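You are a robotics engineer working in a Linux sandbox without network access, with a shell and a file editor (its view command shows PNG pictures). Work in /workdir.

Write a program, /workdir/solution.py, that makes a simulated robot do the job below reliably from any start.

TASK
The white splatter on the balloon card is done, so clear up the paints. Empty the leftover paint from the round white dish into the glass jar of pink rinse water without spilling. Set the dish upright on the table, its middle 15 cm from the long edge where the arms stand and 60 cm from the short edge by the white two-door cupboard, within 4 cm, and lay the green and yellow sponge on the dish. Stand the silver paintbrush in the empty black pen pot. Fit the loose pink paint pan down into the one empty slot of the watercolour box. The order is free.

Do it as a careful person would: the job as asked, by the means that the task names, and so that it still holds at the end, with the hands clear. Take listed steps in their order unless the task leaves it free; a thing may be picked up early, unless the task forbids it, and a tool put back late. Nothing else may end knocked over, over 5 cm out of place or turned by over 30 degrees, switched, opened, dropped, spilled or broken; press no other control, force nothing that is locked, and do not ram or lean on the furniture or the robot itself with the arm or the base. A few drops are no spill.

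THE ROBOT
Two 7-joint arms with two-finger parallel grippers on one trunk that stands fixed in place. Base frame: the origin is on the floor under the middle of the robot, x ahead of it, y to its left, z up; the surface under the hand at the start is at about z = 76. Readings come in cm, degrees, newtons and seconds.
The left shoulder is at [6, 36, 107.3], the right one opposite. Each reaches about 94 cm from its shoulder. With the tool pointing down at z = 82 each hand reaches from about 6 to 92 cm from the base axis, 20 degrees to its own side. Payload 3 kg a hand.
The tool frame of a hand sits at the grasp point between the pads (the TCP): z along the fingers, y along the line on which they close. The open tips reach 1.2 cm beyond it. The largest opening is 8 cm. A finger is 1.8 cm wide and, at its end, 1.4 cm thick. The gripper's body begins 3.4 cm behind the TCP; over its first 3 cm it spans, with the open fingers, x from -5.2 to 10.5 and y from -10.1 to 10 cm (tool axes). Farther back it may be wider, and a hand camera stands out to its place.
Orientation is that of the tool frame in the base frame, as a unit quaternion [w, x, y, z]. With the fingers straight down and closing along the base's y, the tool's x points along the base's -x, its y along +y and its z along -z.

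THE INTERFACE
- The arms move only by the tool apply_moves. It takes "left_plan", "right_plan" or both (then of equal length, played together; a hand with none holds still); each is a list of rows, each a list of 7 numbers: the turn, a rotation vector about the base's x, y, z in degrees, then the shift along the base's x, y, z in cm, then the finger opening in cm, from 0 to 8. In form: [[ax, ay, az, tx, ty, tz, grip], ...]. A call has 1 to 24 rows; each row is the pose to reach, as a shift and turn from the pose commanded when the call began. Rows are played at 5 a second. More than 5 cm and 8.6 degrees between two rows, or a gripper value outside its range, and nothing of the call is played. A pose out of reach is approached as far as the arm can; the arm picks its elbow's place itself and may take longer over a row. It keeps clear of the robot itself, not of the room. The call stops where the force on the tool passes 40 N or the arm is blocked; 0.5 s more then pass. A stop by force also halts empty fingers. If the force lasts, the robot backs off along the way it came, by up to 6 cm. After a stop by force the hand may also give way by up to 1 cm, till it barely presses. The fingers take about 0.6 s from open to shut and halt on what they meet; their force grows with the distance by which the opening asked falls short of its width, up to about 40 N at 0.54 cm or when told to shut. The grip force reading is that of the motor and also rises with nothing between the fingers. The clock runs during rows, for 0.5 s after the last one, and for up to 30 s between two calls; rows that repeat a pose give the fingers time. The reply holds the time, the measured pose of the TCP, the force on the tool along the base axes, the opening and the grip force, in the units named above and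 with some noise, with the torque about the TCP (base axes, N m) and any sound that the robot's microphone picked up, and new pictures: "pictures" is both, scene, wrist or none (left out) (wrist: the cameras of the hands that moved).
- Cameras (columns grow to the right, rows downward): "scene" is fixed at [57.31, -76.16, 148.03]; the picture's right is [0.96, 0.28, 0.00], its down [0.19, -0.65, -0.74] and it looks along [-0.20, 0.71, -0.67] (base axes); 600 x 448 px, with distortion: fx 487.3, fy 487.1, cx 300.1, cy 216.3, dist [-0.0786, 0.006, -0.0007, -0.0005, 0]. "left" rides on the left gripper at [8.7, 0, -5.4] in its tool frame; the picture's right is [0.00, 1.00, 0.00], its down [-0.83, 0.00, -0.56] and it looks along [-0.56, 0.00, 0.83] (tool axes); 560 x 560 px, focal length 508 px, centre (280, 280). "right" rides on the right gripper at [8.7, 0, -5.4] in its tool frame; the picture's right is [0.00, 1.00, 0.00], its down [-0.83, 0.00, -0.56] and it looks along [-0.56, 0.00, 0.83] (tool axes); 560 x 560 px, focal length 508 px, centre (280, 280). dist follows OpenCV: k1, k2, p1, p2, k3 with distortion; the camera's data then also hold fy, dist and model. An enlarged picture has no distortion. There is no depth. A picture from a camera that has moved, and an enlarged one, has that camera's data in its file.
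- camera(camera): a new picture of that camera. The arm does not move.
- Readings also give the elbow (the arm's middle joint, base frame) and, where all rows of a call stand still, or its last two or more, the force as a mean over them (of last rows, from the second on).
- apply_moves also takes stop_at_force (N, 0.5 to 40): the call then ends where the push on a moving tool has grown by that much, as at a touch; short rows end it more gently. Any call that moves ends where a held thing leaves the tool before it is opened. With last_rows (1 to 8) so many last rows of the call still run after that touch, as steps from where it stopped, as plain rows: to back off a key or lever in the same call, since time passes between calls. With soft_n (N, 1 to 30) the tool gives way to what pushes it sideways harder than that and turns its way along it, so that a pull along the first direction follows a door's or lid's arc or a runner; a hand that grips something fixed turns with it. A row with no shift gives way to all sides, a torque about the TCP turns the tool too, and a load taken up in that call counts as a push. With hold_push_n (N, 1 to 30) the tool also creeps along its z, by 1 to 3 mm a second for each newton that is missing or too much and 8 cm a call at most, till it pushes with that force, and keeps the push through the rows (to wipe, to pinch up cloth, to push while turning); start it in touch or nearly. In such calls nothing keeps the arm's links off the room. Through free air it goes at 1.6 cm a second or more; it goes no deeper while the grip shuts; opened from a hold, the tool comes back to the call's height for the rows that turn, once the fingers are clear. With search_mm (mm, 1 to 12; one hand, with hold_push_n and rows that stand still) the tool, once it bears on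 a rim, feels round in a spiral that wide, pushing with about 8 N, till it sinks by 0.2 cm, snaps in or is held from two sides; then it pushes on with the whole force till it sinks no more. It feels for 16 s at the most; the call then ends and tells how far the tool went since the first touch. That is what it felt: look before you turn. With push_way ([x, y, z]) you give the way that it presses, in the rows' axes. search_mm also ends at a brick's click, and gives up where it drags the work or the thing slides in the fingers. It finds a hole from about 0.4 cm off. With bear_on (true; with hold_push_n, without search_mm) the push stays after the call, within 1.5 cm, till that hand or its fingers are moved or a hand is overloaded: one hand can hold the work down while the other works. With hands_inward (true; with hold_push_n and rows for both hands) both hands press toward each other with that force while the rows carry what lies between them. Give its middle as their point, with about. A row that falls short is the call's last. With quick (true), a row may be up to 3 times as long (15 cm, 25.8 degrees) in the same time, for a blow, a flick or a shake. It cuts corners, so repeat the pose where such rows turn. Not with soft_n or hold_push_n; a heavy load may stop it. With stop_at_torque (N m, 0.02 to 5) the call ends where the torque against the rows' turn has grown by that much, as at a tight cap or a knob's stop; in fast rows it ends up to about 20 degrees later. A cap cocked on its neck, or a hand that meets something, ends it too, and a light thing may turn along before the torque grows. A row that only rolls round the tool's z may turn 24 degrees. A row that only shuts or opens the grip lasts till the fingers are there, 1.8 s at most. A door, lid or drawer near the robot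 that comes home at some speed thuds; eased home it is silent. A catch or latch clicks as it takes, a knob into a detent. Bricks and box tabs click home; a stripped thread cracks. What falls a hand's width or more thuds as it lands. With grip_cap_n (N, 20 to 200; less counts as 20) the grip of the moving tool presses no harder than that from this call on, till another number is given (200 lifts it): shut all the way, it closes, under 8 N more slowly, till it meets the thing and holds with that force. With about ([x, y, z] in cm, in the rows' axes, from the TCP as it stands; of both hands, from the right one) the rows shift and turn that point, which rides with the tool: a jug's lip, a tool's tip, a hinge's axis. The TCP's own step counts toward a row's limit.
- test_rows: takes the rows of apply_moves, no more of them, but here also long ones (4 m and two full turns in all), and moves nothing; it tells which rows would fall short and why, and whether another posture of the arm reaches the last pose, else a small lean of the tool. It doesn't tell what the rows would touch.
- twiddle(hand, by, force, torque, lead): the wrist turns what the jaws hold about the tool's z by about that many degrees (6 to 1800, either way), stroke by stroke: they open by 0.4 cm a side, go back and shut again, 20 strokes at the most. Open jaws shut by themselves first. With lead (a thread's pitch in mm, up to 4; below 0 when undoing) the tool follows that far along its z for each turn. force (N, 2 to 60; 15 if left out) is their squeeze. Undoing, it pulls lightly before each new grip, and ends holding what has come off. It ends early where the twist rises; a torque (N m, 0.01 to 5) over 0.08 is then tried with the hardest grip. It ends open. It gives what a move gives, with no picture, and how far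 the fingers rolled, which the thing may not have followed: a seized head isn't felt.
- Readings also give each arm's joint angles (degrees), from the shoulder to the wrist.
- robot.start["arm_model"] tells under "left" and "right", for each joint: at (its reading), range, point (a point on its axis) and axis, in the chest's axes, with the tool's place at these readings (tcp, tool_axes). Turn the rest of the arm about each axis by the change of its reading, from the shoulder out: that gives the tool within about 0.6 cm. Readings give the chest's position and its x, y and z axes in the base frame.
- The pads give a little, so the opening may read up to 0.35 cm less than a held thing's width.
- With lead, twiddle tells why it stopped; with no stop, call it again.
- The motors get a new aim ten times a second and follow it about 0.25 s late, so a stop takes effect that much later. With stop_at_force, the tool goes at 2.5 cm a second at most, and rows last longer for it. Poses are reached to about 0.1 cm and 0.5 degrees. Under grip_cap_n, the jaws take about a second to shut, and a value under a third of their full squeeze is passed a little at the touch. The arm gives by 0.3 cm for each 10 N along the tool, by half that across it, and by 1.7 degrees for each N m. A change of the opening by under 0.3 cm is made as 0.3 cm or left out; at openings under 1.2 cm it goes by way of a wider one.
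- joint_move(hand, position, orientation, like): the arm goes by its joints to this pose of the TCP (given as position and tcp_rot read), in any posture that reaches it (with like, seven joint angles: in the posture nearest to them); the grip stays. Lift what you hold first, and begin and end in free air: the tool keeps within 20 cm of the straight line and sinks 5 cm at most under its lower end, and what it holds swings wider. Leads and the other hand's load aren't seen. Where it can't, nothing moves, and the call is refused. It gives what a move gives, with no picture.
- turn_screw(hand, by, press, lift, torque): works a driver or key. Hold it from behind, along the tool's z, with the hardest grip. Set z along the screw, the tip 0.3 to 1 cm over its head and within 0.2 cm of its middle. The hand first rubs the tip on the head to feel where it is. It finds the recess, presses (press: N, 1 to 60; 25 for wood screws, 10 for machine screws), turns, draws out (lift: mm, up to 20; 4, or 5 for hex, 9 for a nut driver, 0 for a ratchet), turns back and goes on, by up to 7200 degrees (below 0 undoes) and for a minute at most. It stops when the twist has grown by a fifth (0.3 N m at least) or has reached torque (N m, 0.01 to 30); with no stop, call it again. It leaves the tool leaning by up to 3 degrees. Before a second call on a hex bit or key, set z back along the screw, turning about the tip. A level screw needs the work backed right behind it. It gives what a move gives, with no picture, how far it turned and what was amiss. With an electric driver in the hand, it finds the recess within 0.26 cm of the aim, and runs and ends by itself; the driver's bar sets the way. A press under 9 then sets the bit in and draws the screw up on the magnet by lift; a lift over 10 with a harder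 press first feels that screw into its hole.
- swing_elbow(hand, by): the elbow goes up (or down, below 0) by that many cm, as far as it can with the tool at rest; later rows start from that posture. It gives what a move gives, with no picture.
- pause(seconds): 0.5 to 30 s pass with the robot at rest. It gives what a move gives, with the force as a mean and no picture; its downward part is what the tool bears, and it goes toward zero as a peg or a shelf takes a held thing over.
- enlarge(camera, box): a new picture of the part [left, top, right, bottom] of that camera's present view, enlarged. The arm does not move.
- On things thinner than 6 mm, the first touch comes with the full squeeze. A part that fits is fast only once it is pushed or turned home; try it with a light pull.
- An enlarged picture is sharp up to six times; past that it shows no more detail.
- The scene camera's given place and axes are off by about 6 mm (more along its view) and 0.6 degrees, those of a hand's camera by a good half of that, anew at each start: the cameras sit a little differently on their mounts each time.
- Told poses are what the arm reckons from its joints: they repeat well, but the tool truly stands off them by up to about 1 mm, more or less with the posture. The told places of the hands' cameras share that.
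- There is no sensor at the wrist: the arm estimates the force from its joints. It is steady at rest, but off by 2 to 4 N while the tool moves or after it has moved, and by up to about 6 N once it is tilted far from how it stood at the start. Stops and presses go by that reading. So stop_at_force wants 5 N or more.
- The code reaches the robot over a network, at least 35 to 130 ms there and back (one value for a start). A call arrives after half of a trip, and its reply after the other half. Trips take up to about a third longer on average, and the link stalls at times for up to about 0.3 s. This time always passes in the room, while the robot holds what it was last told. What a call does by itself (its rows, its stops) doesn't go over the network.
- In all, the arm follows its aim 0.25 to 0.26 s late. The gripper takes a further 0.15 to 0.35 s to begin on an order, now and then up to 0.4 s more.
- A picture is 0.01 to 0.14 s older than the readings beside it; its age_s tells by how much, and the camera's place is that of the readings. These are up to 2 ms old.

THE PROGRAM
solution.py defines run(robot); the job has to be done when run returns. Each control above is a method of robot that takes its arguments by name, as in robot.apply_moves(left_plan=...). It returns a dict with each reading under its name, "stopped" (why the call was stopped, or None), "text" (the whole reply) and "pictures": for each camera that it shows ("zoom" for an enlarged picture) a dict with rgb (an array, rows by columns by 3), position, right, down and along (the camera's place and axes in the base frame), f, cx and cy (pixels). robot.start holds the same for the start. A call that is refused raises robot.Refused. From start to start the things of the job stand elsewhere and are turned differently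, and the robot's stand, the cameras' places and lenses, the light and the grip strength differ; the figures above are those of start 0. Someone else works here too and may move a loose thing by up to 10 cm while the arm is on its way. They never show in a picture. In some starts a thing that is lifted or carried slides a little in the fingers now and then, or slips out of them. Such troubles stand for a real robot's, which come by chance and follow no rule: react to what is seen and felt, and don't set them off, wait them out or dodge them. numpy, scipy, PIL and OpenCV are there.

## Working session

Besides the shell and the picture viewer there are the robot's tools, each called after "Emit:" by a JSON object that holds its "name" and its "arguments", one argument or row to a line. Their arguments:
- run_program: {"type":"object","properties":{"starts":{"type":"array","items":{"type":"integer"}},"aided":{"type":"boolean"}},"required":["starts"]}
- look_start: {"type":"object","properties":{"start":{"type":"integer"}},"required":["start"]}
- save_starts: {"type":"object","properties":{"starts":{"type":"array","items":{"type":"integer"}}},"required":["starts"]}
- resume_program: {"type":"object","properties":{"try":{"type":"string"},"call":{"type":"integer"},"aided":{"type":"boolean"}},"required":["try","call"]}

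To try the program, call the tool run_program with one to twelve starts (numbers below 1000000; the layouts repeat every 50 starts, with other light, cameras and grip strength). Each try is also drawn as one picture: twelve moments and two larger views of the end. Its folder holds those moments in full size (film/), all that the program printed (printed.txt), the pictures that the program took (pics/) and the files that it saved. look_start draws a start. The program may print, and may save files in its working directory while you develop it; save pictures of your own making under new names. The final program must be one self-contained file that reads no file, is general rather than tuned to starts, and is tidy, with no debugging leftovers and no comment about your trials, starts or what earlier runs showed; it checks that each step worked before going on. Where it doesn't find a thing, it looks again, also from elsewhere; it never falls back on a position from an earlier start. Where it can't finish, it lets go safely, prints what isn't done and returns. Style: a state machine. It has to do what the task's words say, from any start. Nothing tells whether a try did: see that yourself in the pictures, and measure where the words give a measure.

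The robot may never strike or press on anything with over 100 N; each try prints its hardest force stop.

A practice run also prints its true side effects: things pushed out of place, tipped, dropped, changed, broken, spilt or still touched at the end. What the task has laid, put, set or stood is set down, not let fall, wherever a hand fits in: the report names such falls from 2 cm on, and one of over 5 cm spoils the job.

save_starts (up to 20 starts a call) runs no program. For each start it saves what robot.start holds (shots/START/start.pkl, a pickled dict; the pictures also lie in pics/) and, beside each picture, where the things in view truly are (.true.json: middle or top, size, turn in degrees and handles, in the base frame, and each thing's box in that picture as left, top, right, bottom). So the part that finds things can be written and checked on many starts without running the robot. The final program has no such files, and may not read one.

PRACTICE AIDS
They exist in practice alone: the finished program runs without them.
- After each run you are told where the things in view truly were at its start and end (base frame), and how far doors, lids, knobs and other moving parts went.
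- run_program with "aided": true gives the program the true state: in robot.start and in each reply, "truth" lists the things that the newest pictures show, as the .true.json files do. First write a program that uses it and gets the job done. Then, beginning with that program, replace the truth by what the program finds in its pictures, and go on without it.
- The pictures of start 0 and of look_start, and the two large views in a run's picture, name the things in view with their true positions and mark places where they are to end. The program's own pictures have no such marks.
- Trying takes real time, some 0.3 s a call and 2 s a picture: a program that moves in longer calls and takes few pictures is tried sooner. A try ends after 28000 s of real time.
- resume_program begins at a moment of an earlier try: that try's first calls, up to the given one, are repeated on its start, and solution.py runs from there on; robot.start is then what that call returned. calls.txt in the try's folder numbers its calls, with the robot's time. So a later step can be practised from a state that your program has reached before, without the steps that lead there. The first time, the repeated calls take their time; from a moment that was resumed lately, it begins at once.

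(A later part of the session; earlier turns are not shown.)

View /workdir/view/a.png

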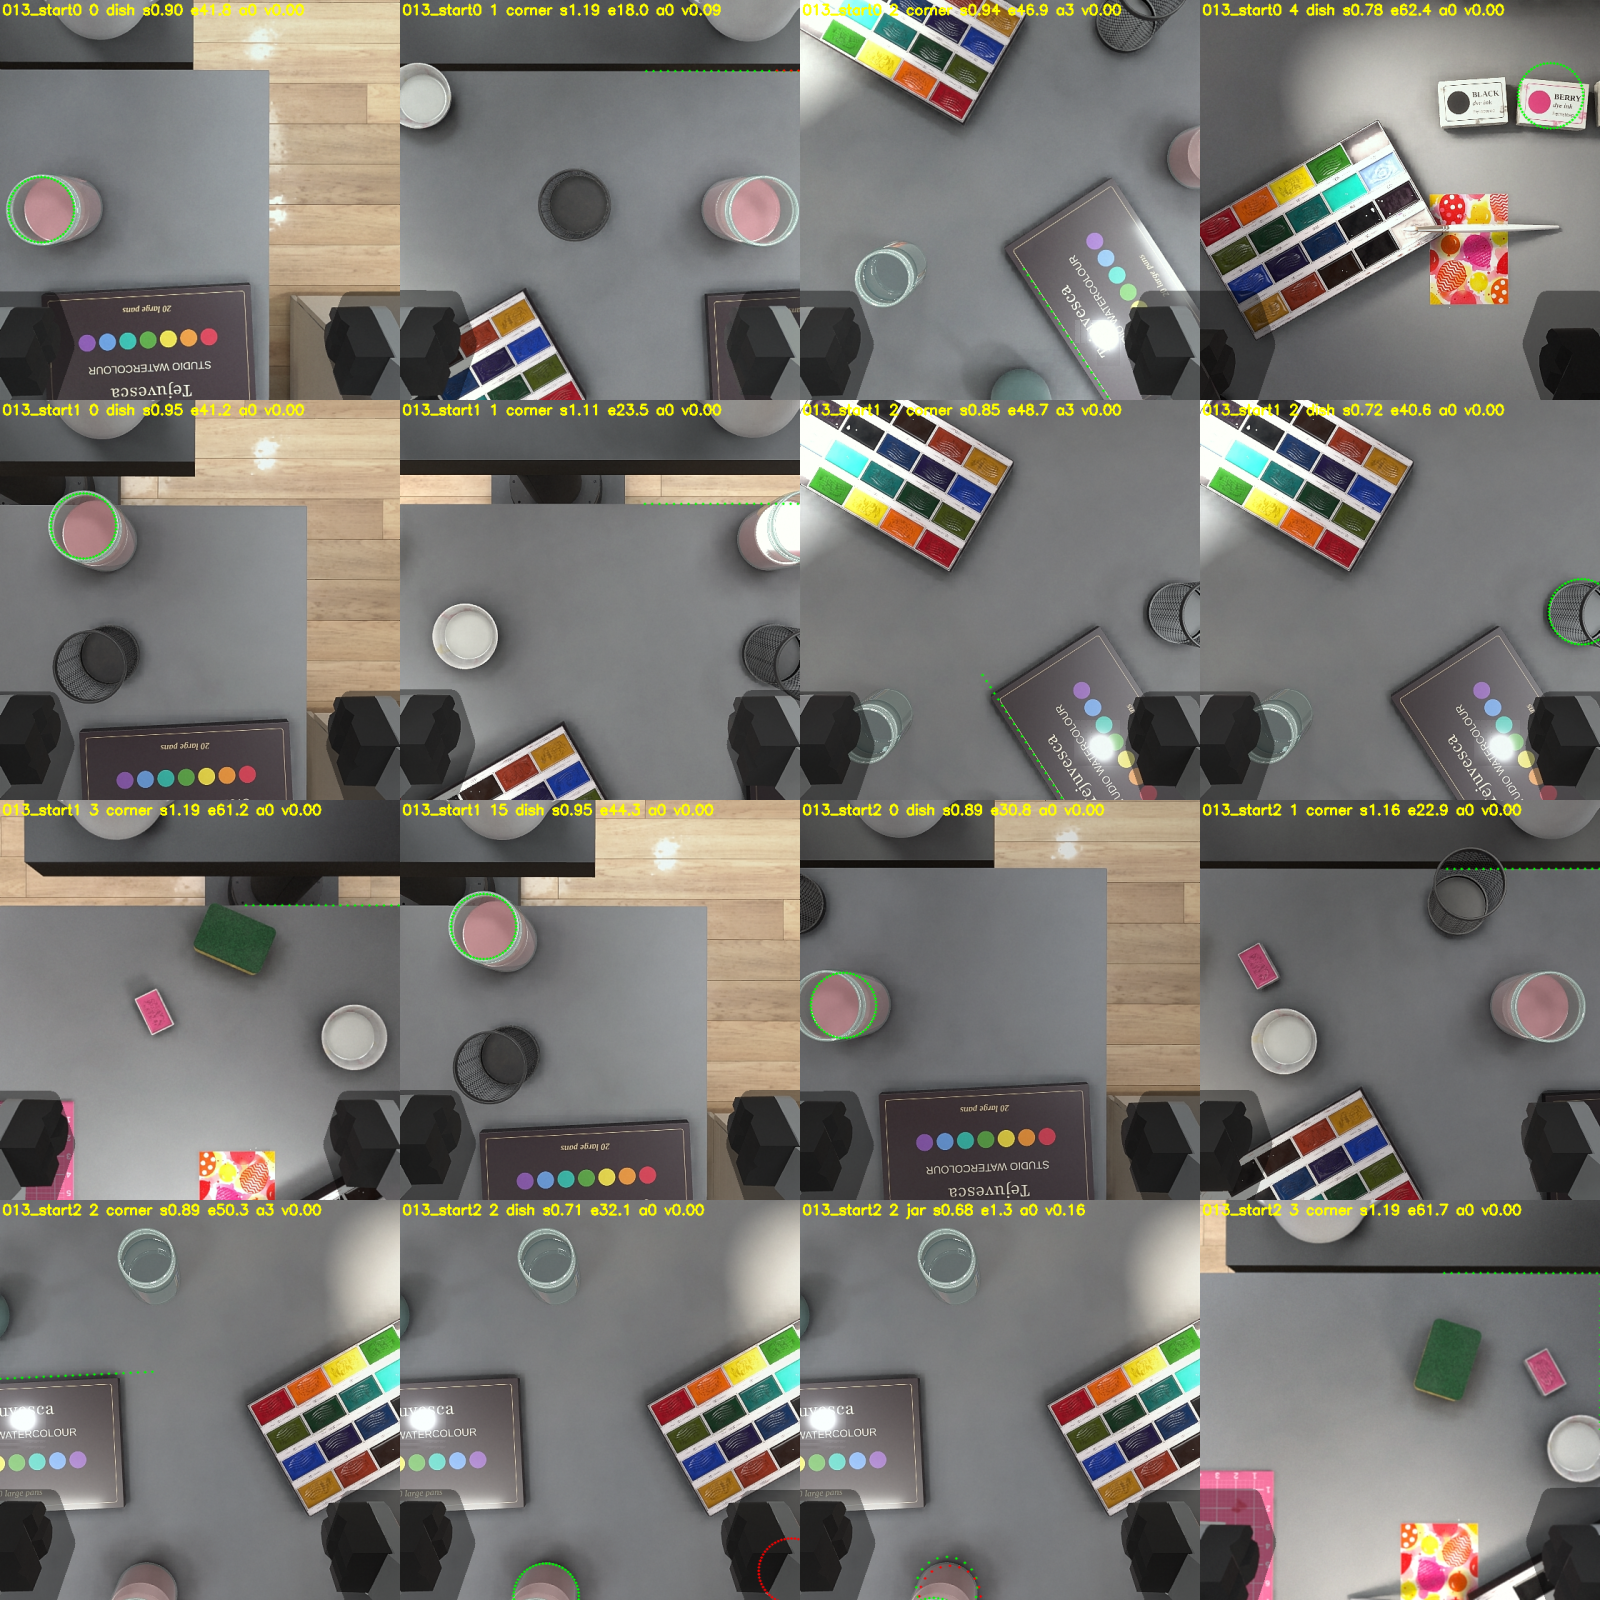

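View /workdir/view/b.png

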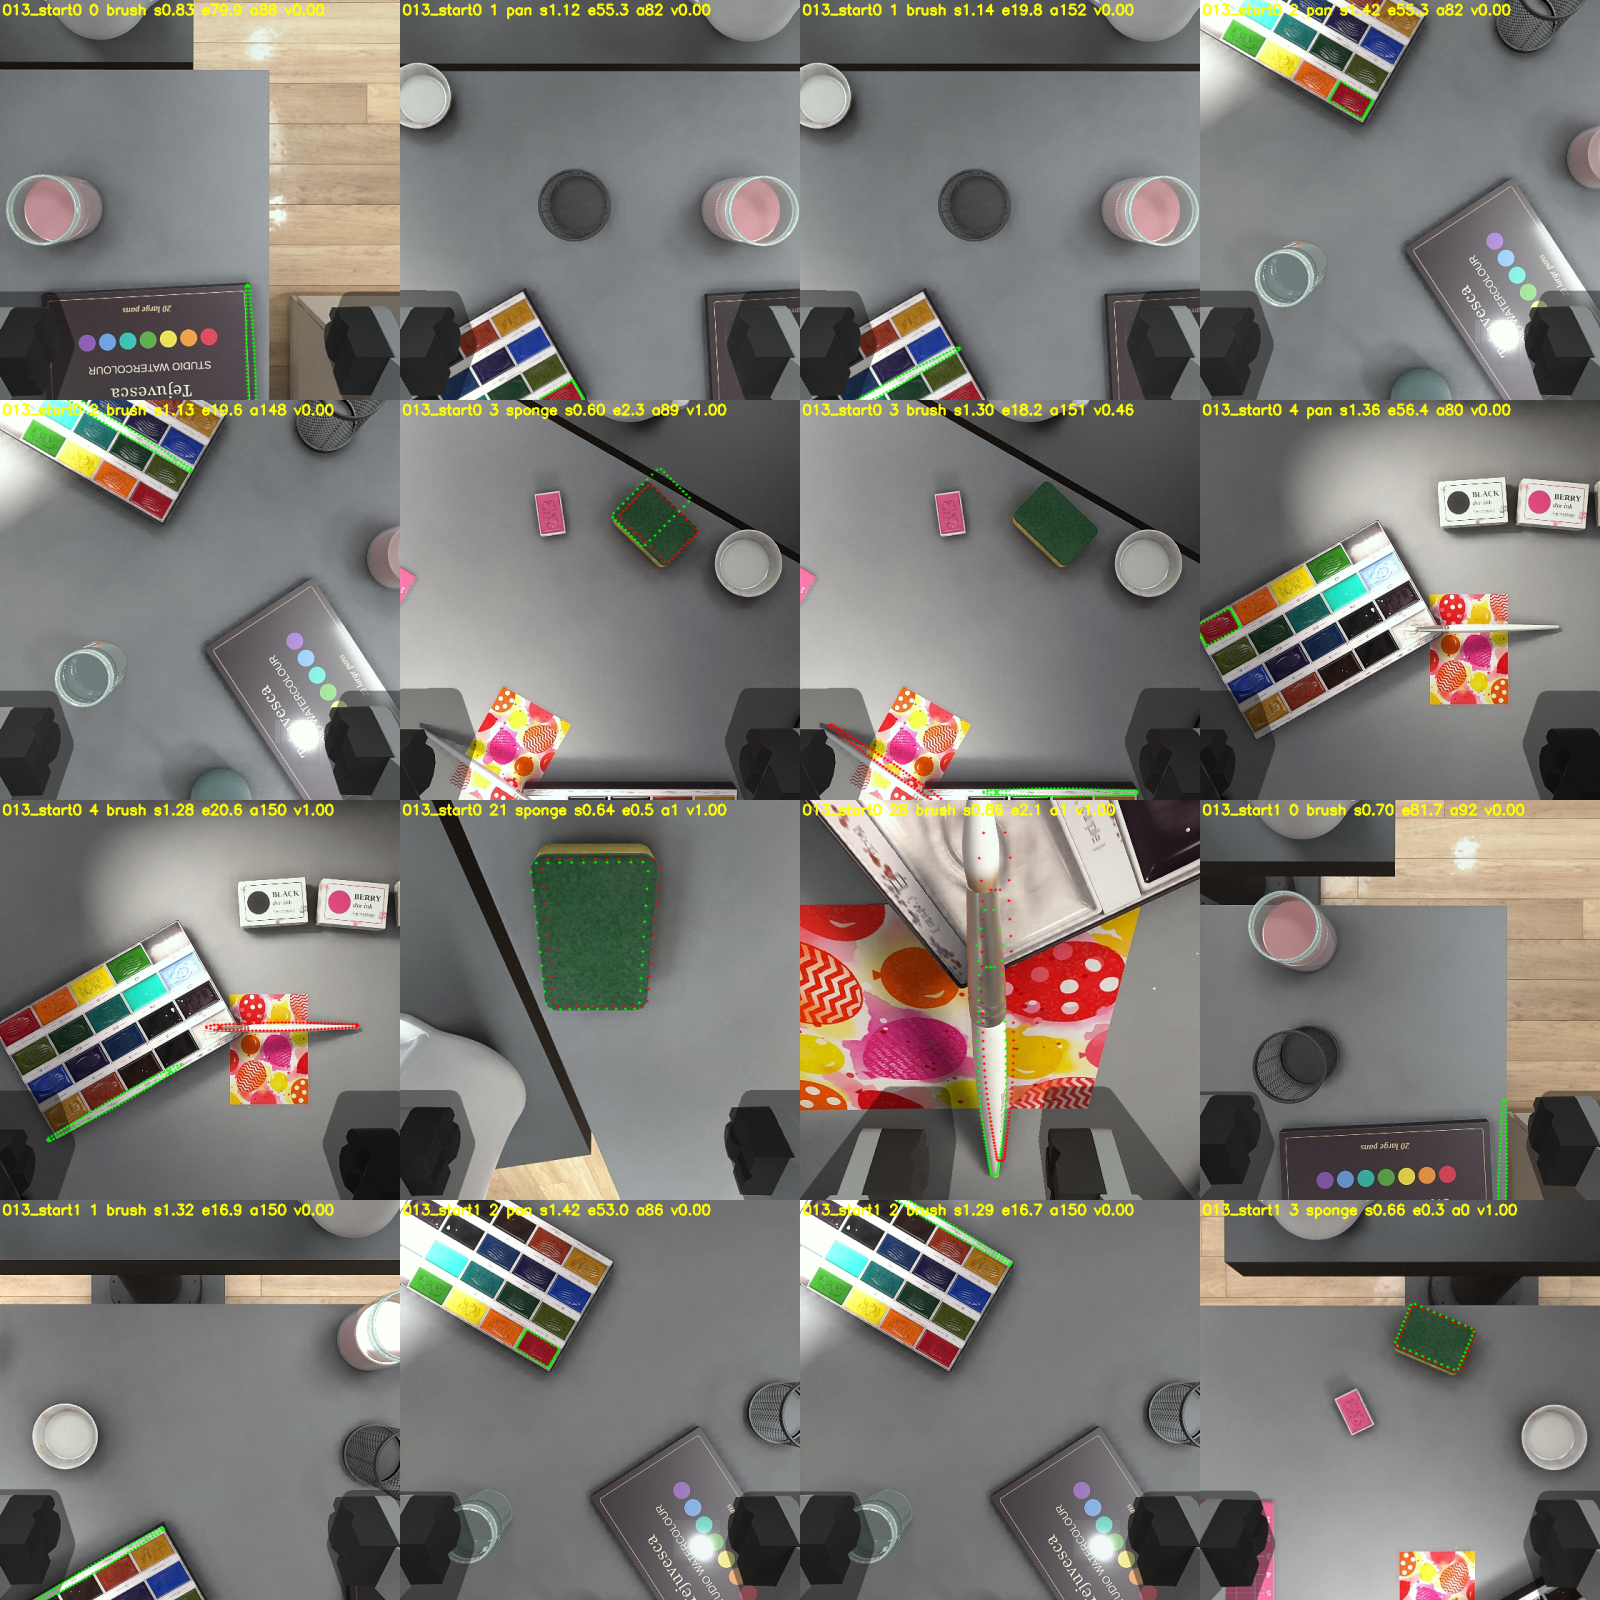

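```bash
cd /workdir; ls; wc -l src/* dev/*; cat src/p1_head.py src/p2_vision.py
```

```text
__pycache__
dev
pics
runs
shots
solution.py
src
start0
view
  119 src/p1_head.py
  280 src/p2_vision.py
  365 src/p3_motion.py
  563 src/p4_job.py
   76 dev/base.py
   10 dev/build.sh
    6 dev/data.py
   18 dev/e1.py
   28 dev/e2.py
   14 dev/e3.py
   16 dev/e4.py
   39 dev/e5.py
   12 dev/e6.py
    6 dev/e7.py
   12 dev/lg.py
    9 dev/m.py
   14 dev/mont.py
   30 dev/offline.py
   22 dev/res1.py
   27 dev/tri.py
   67 dev/truth_eyes.py
   59 dev/veval.py
   26 dev/wrap.py
 1818 total
"""Clear up the paints: fit the pink pan, empty and set the dish, lay the sponge, stand the brush.

Lengths are in cm and angles in degrees unless noted; poses are 4x4 matrices in the base frame.
The file has four parts: shapes, vision, motion, and the state machine that does the job.
"""
from collections import Counter, namedtuple
from itertools import islice, product

import cv2
import numpy as np
from scipy import ndimage, optimize
from scipy.spatial.transform import Rotation

# ======================================================================== shapes

TABLE_Z = 76.0
DISH_GOAL = (15.0, -60.0)       # from the table's corner between the arms' edge and the cupboard's
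DISH_RADIUS, DISH_HEIGHT, DISH_WALL_SLOPE = 4.25, 2.7, 26.0
JAR_RADIUS, JAR_NECK_RADIUS, JAR_HEIGHT = 4.3, 3.85, 10.0
POT_RADIUS, POT_HEIGHT, POT_FLOOR = 4.0, 9.8, 0.4
SPONGE_SIZE = (9.0, 6.0, 3.2)
PAN_SIZE = (3.3, 5.5, 1.1)
BRUSH_LENGTH = 21.3
BOX_HEIGHT = 1.95
PAN_PITCH = (4.22, 5.51)
BOX_MIDDLE, BOX_HALF = (-6.7, 11.0), (8.6, 14.0)    # in the frame of the empty slot

# Furniture and supplies that the arms keep clear of, from the same corner of the table:
# (x from, x to, y from, y to, z from, z to), with z from the table top.
KEEP_OUT = (
    (56, 90, -75, -53, 47, 58),     # head of the tall lamp
    (66, 90, -55, -14, 23, 37),     # panel lamp
    (58, 66, -39, -31, 0, 9),       # jar of clean water
    (51, 90, -21, 0, 0, 22),        # brush pot and bottles
    (74, 90, -109, -73, 0, 17),     # chest of drawers
    (57, 65, -110, -79, 0, 2),      # ink pads
    (30, 48, -31, -2, 0, 1.5),      # lid of the watercolour box
    (34, 72, -170, -116, 0, 9),     # stamps and heat tool
    (30, 90, 2, 60, 0, 28),         # cupboard
    (84, 99, -170, 60, 0, 99),      # wall
)

X, Y, Z = np.eye(3)


def shift(x=0.0, y=0.0, z=0.0):
    pose = np.eye(4)
    pose[:3, 3] = x, y, z
    return pose


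def turn(axis, degrees):
    pose = np.eye(4)
    pose[:3, :3] = cv2.Rodrigues(np.radians(degrees) * np.asarray(axis, float))[0]
    return pose


def frame(x, y, z, yaw=0.0):
    return shift(x, y, z) @ turn(Z, yaw)


def inverse(pose):
    return np.linalg.inv(pose)


def place_of(pose):
    return pose[:3, 3]


def yaw_of(pose):
    return np.degrees(np.arctan2(pose[1, 0], pose[0, 0]))


def tilt_of(pose):
    return np.degrees(np.arccos(np.clip(pose[2, 2], -1, 1)))


def wrap(degrees, period=360.0):
    return (degrees + period / 2) % period - period / 2


def carry(pose, points):
    return np.asarray(points, float) @ pose[:3, :3].T + pose[:3, 3]


def raised(pose, by):
    return shift(z=by) @ pose


def at_height(pose, z):
    return raised(pose, z - pose[2, 3])


def difference(a, b):
    """Distance and angle between two poses."""
    cosine = (np.trace(a[:3, :3].T @ b[:3, :3]) - 1) / 2
    return np.linalg.norm(place_of(a) - place_of(b)), np.degrees(np.arccos(np.clip(cosine, -1, 1)))


def apart(a, b):
    """Level distance between two poses."""
    return np.linalg.norm(a[:2, 3] - b[:2, 3])


def between(a, b, share):
    pose = np.eye(4)
    step = Rotation.from_matrix(b[:3, :3] @ a[:3, :3].T).as_rotvec()
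    pose[:3, :3] = cv2.Rodrigues(step * share)[0] @ a[:3, :3]
    pose[:3, 3] = place_of(a) + share * (place_of(b) - place_of(a))
    return pose


class Setback(Exception):
    """A step did not work out; the state machine lets go, looks again and retries."""


class Refusal(Setback):
    """The robot refused a call, and nothing moved."""

# ======================================================================== vision

# What a thing looks like, in its own frame. The outline has a row (point, tangent, sideways offset)
# for each spot on an edge; a patch is (points, picture layer, weight). A match needs `enough` score.
Model = namedtuple("Model", "outline patches enough")
Match = namedtuple("Match", "score pose")

# Colour layers: middle hue, half width, least and most saturation.
TINTS = {"pink": (335, 28, 0.24, 1), "rinse": (355, 24, 0.08, 0.42), "red": (8, 26, 0.35, 1),
         "yellow": (48, 17, 0.35, 1), "green": (120, 32, 0.17, 1), "mint": (172, 20, 0.3, 1),
         "blue": (225, 24, 0.3, 1), "grey": (0, 999, -1, 0.15)}
# The pans of the box by their layers, row by row from the empty slot.
PALETTE = (("", "green", "yellow", "red", "red"), ("", "mint", "mint", "dark", ""),
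           ("", "dark", "blue", "dark", "blue"), ("", "dark", "dark", "red", "yellow"))
BRUSH_PROFILE = ((0, 3, 6, 9, 11, 13, 15, 16, 19.3, 20, 21.3), (.2, .32, .43, .52, .55, .53, .47, .46, .28, .32, .04))
PAINT_HALF = (1.52, 2.59)


def circle(radius, z, count=40):
    angle = np.linspace(0, 2 * np.pi, count, endpoint=False)
    cosine, sine, zero = np.cos(angle), np.sin(angle), np.zeros(count)
    return np.column_stack([radius * cosine, radius * sine, zero + z, -sine, cosine, zero, zero])


def line(start, end, count, offset=0.0):
    way = np.subtract(end, start)
    shares = (np.arange(count)[:, None] + 0.5) / count
    return np.column_stack([start + shares * way, np.tile(way / np.linalg.norm(way), (count, 1)),
                            np.broadcast_to(offset, count)])


def rectangle(half, z, grow=0.0, count=10, middle=(0, 0)):
    corners = [(middle[0] + i * (half[0] + grow), middle[1] + k * (half[1] + grow), z)
               for i, k in ((1, 1), (-1, 1), (-1, -1), (1, -1), (1, 1))]
    return np.vstack([line(start, end, count) for start, end in zip(corners, corners[1:])])


def slab_model(half, z, layer, enough):
    """A flat top of one colour."""
    inside = np.vstack([rectangle(half, z, -0.3, 6), rectangle(np.multiply(half, 0.4), z, 0, 2)])
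    return Model(rectangle(half, z), [(inside, layer, 0.5), (rectangle(half, z, 0.4, 6), layer, -0.7)], enough)


def paint_edges(middles, z, enough):
    """Pans by the step from their paint to their white rim."""
    def rings(grow):
        return np.vstack([rectangle(PAINT_HALF, z, grow, 14, middle) for middle in middles])
    return Model(rings(0.0), [(rings(0.06), "white", 2.0), (rings(-0.06), "white", -2.0)], enough)


def box_model():
    cells = {(-row * PAN_PITCH[0], column * PAN_PITCH[1]): layer
             for row, layers in enumerate(PALETTE) for column, layer in enumerate(layers)}
    patches = [(rectangle(PAINT_HALF, 0, -0.7, 1, middle), layer, 0.06) for middle, layer in cells.items() if layer]
    return Model(np.vstack([rectangle(PAINT_HALF, 0, 0.1, 2, middle) for middle in cells]), patches, 0.75)


def brush_model(start, enough):
    def sides(start, end, share, count):
        axis = line((start, 0, 0), (end, 0, 0), count)
        radii = share * np.interp(axis[:, 0], *BRUSH_PROFILE)
        return np.vstack([line((start, 0, 0), (end, 0, 0), count, side * radii) for side in (-1, 1)])
    ends = [line((s, -0.15, 0), (s, 0.15, 0), 3) for s in (0, 19.3) if s >= start]
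    patches = [(sides(start, 15, 0.4, 14), "grey", 0.2), (sides(start, 21, 0.4, 20), "light", 0.2),
               (sides(start, 21, 2.2, 20), "light", -0.2)]
    return Model(np.vstack([sides(start, BRUSH_LENGTH, 1, 42), *ends]), patches, enough)


MODELS = {
    "corner": Model(np.vstack([line((0, 0, 0), (22, 0, 0), 22), line((0, 0, 0), (0, -22, 0), 22)]),
                    [(np.vstack([line((1.5, -1.5, 0), (22, -1.5, 0), 8), line((1.5, -1.5, 0), (1.5, -22, 0), 8),
                                 line((3, -3, 0), (22, -22, 0), 8)]), "grey", 0.5),
                     (np.vstack([line((-3, 1.5, 0), (22, 1.5, 0), 10), line((-1.5, 3, 0), (-1.5, -3, 0), 3)]),
                      "grey", -0.5)], 0.8),
    "box": box_model(),
    "pan": slab_model(PAINT_HALF, PAN_SIZE[2], "pink", 0.85),
    "sponge": slab_model((4.4, 2.9), SPONGE_SIZE[2], "green", 0.75),
    "dish": Model(circle(DISH_RADIUS, DISH_HEIGHT, 60),
                  [(circle(3.3, DISH_HEIGHT, 16), "light", 0.2), (circle(1.6, DISH_HEIGHT, 8), "light", 0.2),
                   (circle(5.2, DISH_HEIGHT, 16), "light", -0.3), (circle(2.8, DISH_HEIGHT, 16), "grey", 0.2)], 0.7),
    "jar": Model(np.vstack([circle(JAR_NECK_RADIUS, JAR_HEIGHT, 50), circle(JAR_RADIUS - 0.1, 0.4, 20)]),
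                 [(np.vstack([circle(3.3, 1, 14), circle(3.3, 3.5, 14), circle(1.5, 2, 6)]), "rinse", 0.6),
                  (circle(5.6, 2, 20), "rinse", -0.5)], 0.6),
    "pot": Model(np.vstack([circle(POT_RADIUS - 0.1, POT_HEIGHT - 0.1, 50), circle(POT_RADIUS - 0.1, 0.3, 25)]),
                 [(circle(POT_RADIUS - 0.15, POT_HEIGHT - 0.1, 24), "light", -0.25), (circle(2.6, 0.4, 12), "light", -0.2),
                  (circle(5.2, POT_HEIGHT, 16), "light", 0.3), (circle(3, 4, 16), "grey", 0.2)], 0.65),
    "brush": brush_model(0, 0.6),
}
HELD_MODELS = {"pan": paint_edges([(0, 0)], PAN_SIZE[2], 0.5), "sponge": MODELS["sponge"]._replace(enough=0.5),
               "dish": Model(circle(DISH_RADIUS, DISH_HEIGHT, 90), [], 0.3), "brush": brush_model(13, 0.4)}
BESIDE_SLOT = paint_edges([(-row * PAN_PITCH[0], column * PAN_PITCH[1])
                           for row, column in ((0, 1), (0, 2), (1, 1), (1, 2), (2, 0), (2, 1))], 0, 0.5)


class Picture:
    """A picture in neutral colours, with its camera, and with the parts that the hand covers."""

    def __init__(self, shot, gains):
        self.rgb = (shot["rgb"] * gains / 255).astype(np.float32)
        self.camera = shift(*shot["position"])
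        self.camera[:3, :3] = np.column_stack([shot["right"], shot["down"], shot["along"]])
        self.focal, self.centre = shot["f"], np.array([shot["cx"], shot["cy"]])
        self.free = np.ones(self.rgb.shape[:2], np.float32)
        self.layers = {}

    def cover(self, points):
        local = carry(inverse(self.camera), points)
        pixels = local[:, :2] / np.maximum(local[:, 2:], 1) * self.focal + self.centre
        hull = cv2.convexHull(pixels.astype(np.int32))
        cv2.fillConvexPoly(self.free, hull, 0)
        cv2.polylines(self.free, [hull], True, 0, 24)

    def cast(self, pixels, z):
        """Where the rays through these pixels meet the level z."""
        rays = np.column_stack([(pixels - self.centre) / self.focal, np.ones(len(pixels))]) @ self.camera[:3, :3].T
        return place_of(self.camera) + rays * (z - self.camera[2, 3]) / np.minimum(rays[:, 2:], -0.05)

    def project(self, poses, rows):
        """Pixels and edge directions of a model's rows, for a stack of poses."""
        local = (inverse(self.camera) @ poses).astype(np.float32)
        points = rows[:, :3].astype(np.float32) @ local[:, :3, :3].transpose(0, 2, 1) + local[:, None, :3, 3]
        tangents = rows[:, 3:6].astype(np.float32) @ local[:, :3, :3].transpose(0, 2, 1)
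        depth = np.maximum(points[..., 2:], 0.5)
        flat = points[..., :2] / depth
        ways = tangents[..., :2] - flat * tangents[..., 2:]
        ways /= np.linalg.norm(ways, axis=-1, keepdims=True) + 1e-6
        flat += ways[..., ::-1] * (-1, 1) * rows[:, 6:] / depth
        return (flat * self.focal + self.centre).astype(np.float32), ways

    def layer(self, name, blur):
        if (name, blur) not in self.layers:
            if name == "edges":
                image = self.edges(blur)
            else:
                image = cv2.GaussianBlur(self.layer(name, 0), (0, 0), blur / 2) if blur else self.colour(name)
            self.layers[name, blur] = image.astype(np.float32)
        return self.layers[name, blur]

    def colour(self, name):
        smooth = cv2.GaussianBlur(self.rgb, (0, 0), 1)
        if name == "white":
            return self.rgb.min(2) ** 0.7
        if name in ("light", "dark"):
            light = np.tanh(2 * np.log((smooth.mean(2) + 0.01) / np.median(smooth)))
            return light if name == "light" else np.clip(-2 * light, 0, 1)
        hue, saturation, _ = cv2.split(cv2.cvtColor(smooth, cv2.COLOR_RGB2HSV))
        middle, width, least, most = TINTS[name]
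        inside = np.minimum((width - np.abs(wrap(hue - middle))) / 8,
                            np.minimum(saturation - least, most - saturation) / 0.06)
        return np.clip(inside + 0.5, 0, 1)

    def edges(self, blur):
        """How clearly an edge runs at each pixel, as the cosine and sine of twice its angle."""
        scale = max(0.8, blur / 2.5)
        smooth = cv2.GaussianBlur(np.sqrt(self.rgb), (0, 0), scale)
        across, down = (cv2.Sobel(smooth, cv2.CV_32F, i, 1 - i) * scale / 8 for i in (1, 0))
        xx, yy, xy = (across * across).mean(2), (down * down).mean(2), (across * down).mean(2)
        field = np.dstack([yy - xx, -2 * xy]) / (xx + yy + 0.012 ** 2)[..., None]
        return cv2.GaussianBlur(field, (0, 0), 0.6 * blur)

    def sample(self, image, pixels):
        return cv2.remap(image, pixels, None, cv2.INTER_LINEAR)

    def scores(self, model, poses, blur, least_seen):
        """How well the model fits at each pose; what is out of sight beyond 1 - least_seen counts against it."""
        def mean(values, seen):
            return (values * seen).sum(1) / np.maximum(seen.sum(1), least_seen * seen.shape[1])

        pixels, ways = self.project(poses, model.outline)
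        field = self.sample(self.layer("edges", blur), pixels)
        along = field[..., 0] * (ways[..., 0] ** 2 - ways[..., 1] ** 2) + 2 * field[..., 1] * ways[..., 0] * ways[..., 1]
        total = mean(along, self.sample(self.free, pixels))
        for rows, name, weight in model.patches:
            pixels = self.project(poses, rows)[0]
            total += weight * mean(self.sample(self.layer(name, blur), pixels), self.sample(self.free, pixels))
        return total

    def blur_for(self, length, pose):
        """The blur, a power of two in pixels, that spans about this length at a pose."""
        pixels = length * self.focal / np.linalg.norm(place_of(pose) - place_of(self.camera))
        return int(2 ** np.clip(np.round(np.log2(pixels)), 0, 4))

    def refine(self, model, pose, spreads, pivot=None, least_seen=0.65, stiffness=0.004, rounds=12):
        """The best match near a pose; spreads are the likely shifts and turns in the pivot's axes."""
        pivot = pose if pivot is None else pivot
        random = np.random.default_rng(0)
        mean, spread = np.zeros(6), np.eye(6)
        first_blur = self.blur_for(0.5 * max(spreads[:3]), pivot)

        def stepped(steps):
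            moves = np.tile(np.eye(4), (len(steps), 1, 1))
            moves[:, :3, :3] = Rotation.from_rotvec(steps[:, 3:] * spreads[3:], degrees=True).as_matrix()
            moves[:, :3, 3] = steps[:, :3] * spreads[:3]
            return pivot @ moves @ inverse(pivot) @ pose

        for done in range(rounds):
            blur = max(1, first_blur >> (4 * done // rounds))
            steps = mean + random.normal(size=(200, 6)) @ np.linalg.cholesky(spread).T
            scores = self.scores(model, stepped(steps), blur, least_seen)
            best = steps[np.argsort(stiffness * ((steps * np.sign(spreads)) ** 2).sum(1) - scores)[:16]]
            spread = 0.25 * spread + 0.75 * (best - mean).T @ (best - mean) / len(best) + 1e-6 * np.eye(6)
            mean = best.mean(0)
        found = stepped(mean[None])
        return Match(float(self.scores(model, found, self.blur_for(0.07, pivot), least_seen)[0]), found[0])

    def best_of(self, model, poses, count, least_seen=0.65):
        """The best few of many rough poses, none close to another."""
        if not len(poses):
            return []
        blur = self.blur_for(0.35, shift(*self.cast(self.centre[None], TABLE_Z)[0]))
        scores = np.concatenate([self.scores(model, poses[first:first + 4000], blur, least_seen)
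                                 for first in range(0, len(poses), 4000)])
        chosen = []
        for pose in poses[np.argsort(-scores)[:300]]:
            if len(chosen) < count and all(apart(pose, other) > 1.5 or difference(pose, other)[1] > 25 for other in chosen):
                chosen.append(pose)
        return chosen

    def spots(self, z, step, layer=None):
        """A grid of points on the level z, on what has this colour."""
        pixels = max(3, int(step * self.focal / (self.camera[2, 3] - z)))
        wanted = self.free if layer is None else self.free * self.layer(layer, 4)
        rows, columns = np.nonzero(wanted[::pixels, ::pixels] > 0.5)
        points = self.cast(np.column_stack([columns, rows]) * pixels, z)
        return points[np.linalg.norm(points - place_of(self.camera), axis=1) < 90]


def frames_at(points, yaws, anchor):
    """Level poses that have their point `anchor` at these points."""
    poses = np.tile(np.array([turn(Z, yaw) @ shift(*np.negative(anchor)) for yaw in yaws]), (len(points), 1, 1))
    poses[:, :3, 3] += np.repeat(points, len(yaws), axis=0)
    return poses


def brush_guesses(picture):
    """Poses of a lying brush along the long straight edges of the picture."""
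    grey = (np.sqrt(picture.rgb.min(2)).clip(0, 1) * 255).astype(np.uint8)
    segments = cv2.createLineSegmentDetector().detect(grey)[0]
    poses = []
    for segment in [] if segments is None else segments.reshape(-1, 2, 2):
        for pitch, z in ((0, 0.5), (9, 1.2)):
            a, b = picture.cast(segment, TABLE_Z + z)
            if 3.5 < np.linalg.norm(b - a) < BRUSH_LENGTH:
                for start, end in ((a, b), (b, a)):
                    yaw = np.degrees(np.arctan2(*(end - start)[1::-1]))
                    poses += [frame(*start[:2], TABLE_Z + 0.25, yaw + swerve) @ shift(-back, side) @ turn(Y, -pitch - 1.5 * (not pitch))
                              for back in (0, 2, 4.5, 8, 12) for side, swerve in ((0.25, 2), (-0.25, -2), (0.45, 0), (-0.45, 0))]
    return np.array(poses)


# How each thing is searched for: the colour and the point to start from, and the yaws to try.
SEARCHES = {"corner": (None, (0, 0, 0), (0,)),
            "box": ("mint", (-PAN_PITCH[0], PAN_PITCH[1], 0), range(0, 360, 6)),
            "pan": ("pink", (0, 0, PAN_SIZE[2]), range(0, 180, 12)),
            "sponge": ("green", (0, 0, SPONGE_SIZE[2]), range(0, 180, 10)),
            "dish": (None, (0, 0, DISH_HEIGHT), (0,)), "jar": (None, (0, 0, 4), (0,)), "pot": (None, (0, 0, 5), (0,))}


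def search(picture, name, near=None):
    """The best match of a thing on the table, or None."""
    model = MODELS[name]
    if name == "brush":
        guesses = picture.best_of(model, brush_guesses(picture), 6)
    else:
        layer, anchor, yaws = SEARCHES[name]
        level = TABLE_Z + anchor[2] + BOX_HEIGHT * (name == "box")
        guesses = picture.best_of(model, frames_at(picture.spots(level, 0.9 if layer else 0.6, layer), yaws, anchor), 3)
    if near is not None:
        guesses.append(near)
    matches = [settle(picture, name, guess) for guess in guesses]
    return max((match for match in matches if match.score > model.enough), key=lambda match: match.score, default=None)


def settle(picture, name, guess):
    model = MODELS[name]
    if name == "brush":
        pivot = guess @ shift(8)
        return picture.refine(model, guess, (0.8, 0.3, 0, 0, 0, 1.5), frame(*place_of(pivot), yaw_of(guess)))
    turning = {"corner": 2, "box": 2.5, "pan": 5, "sponge": 5}.get(name, 0)
    return picture.refine(model, guess, (0.45, 0.45, 0, 0, 0, turning))
```

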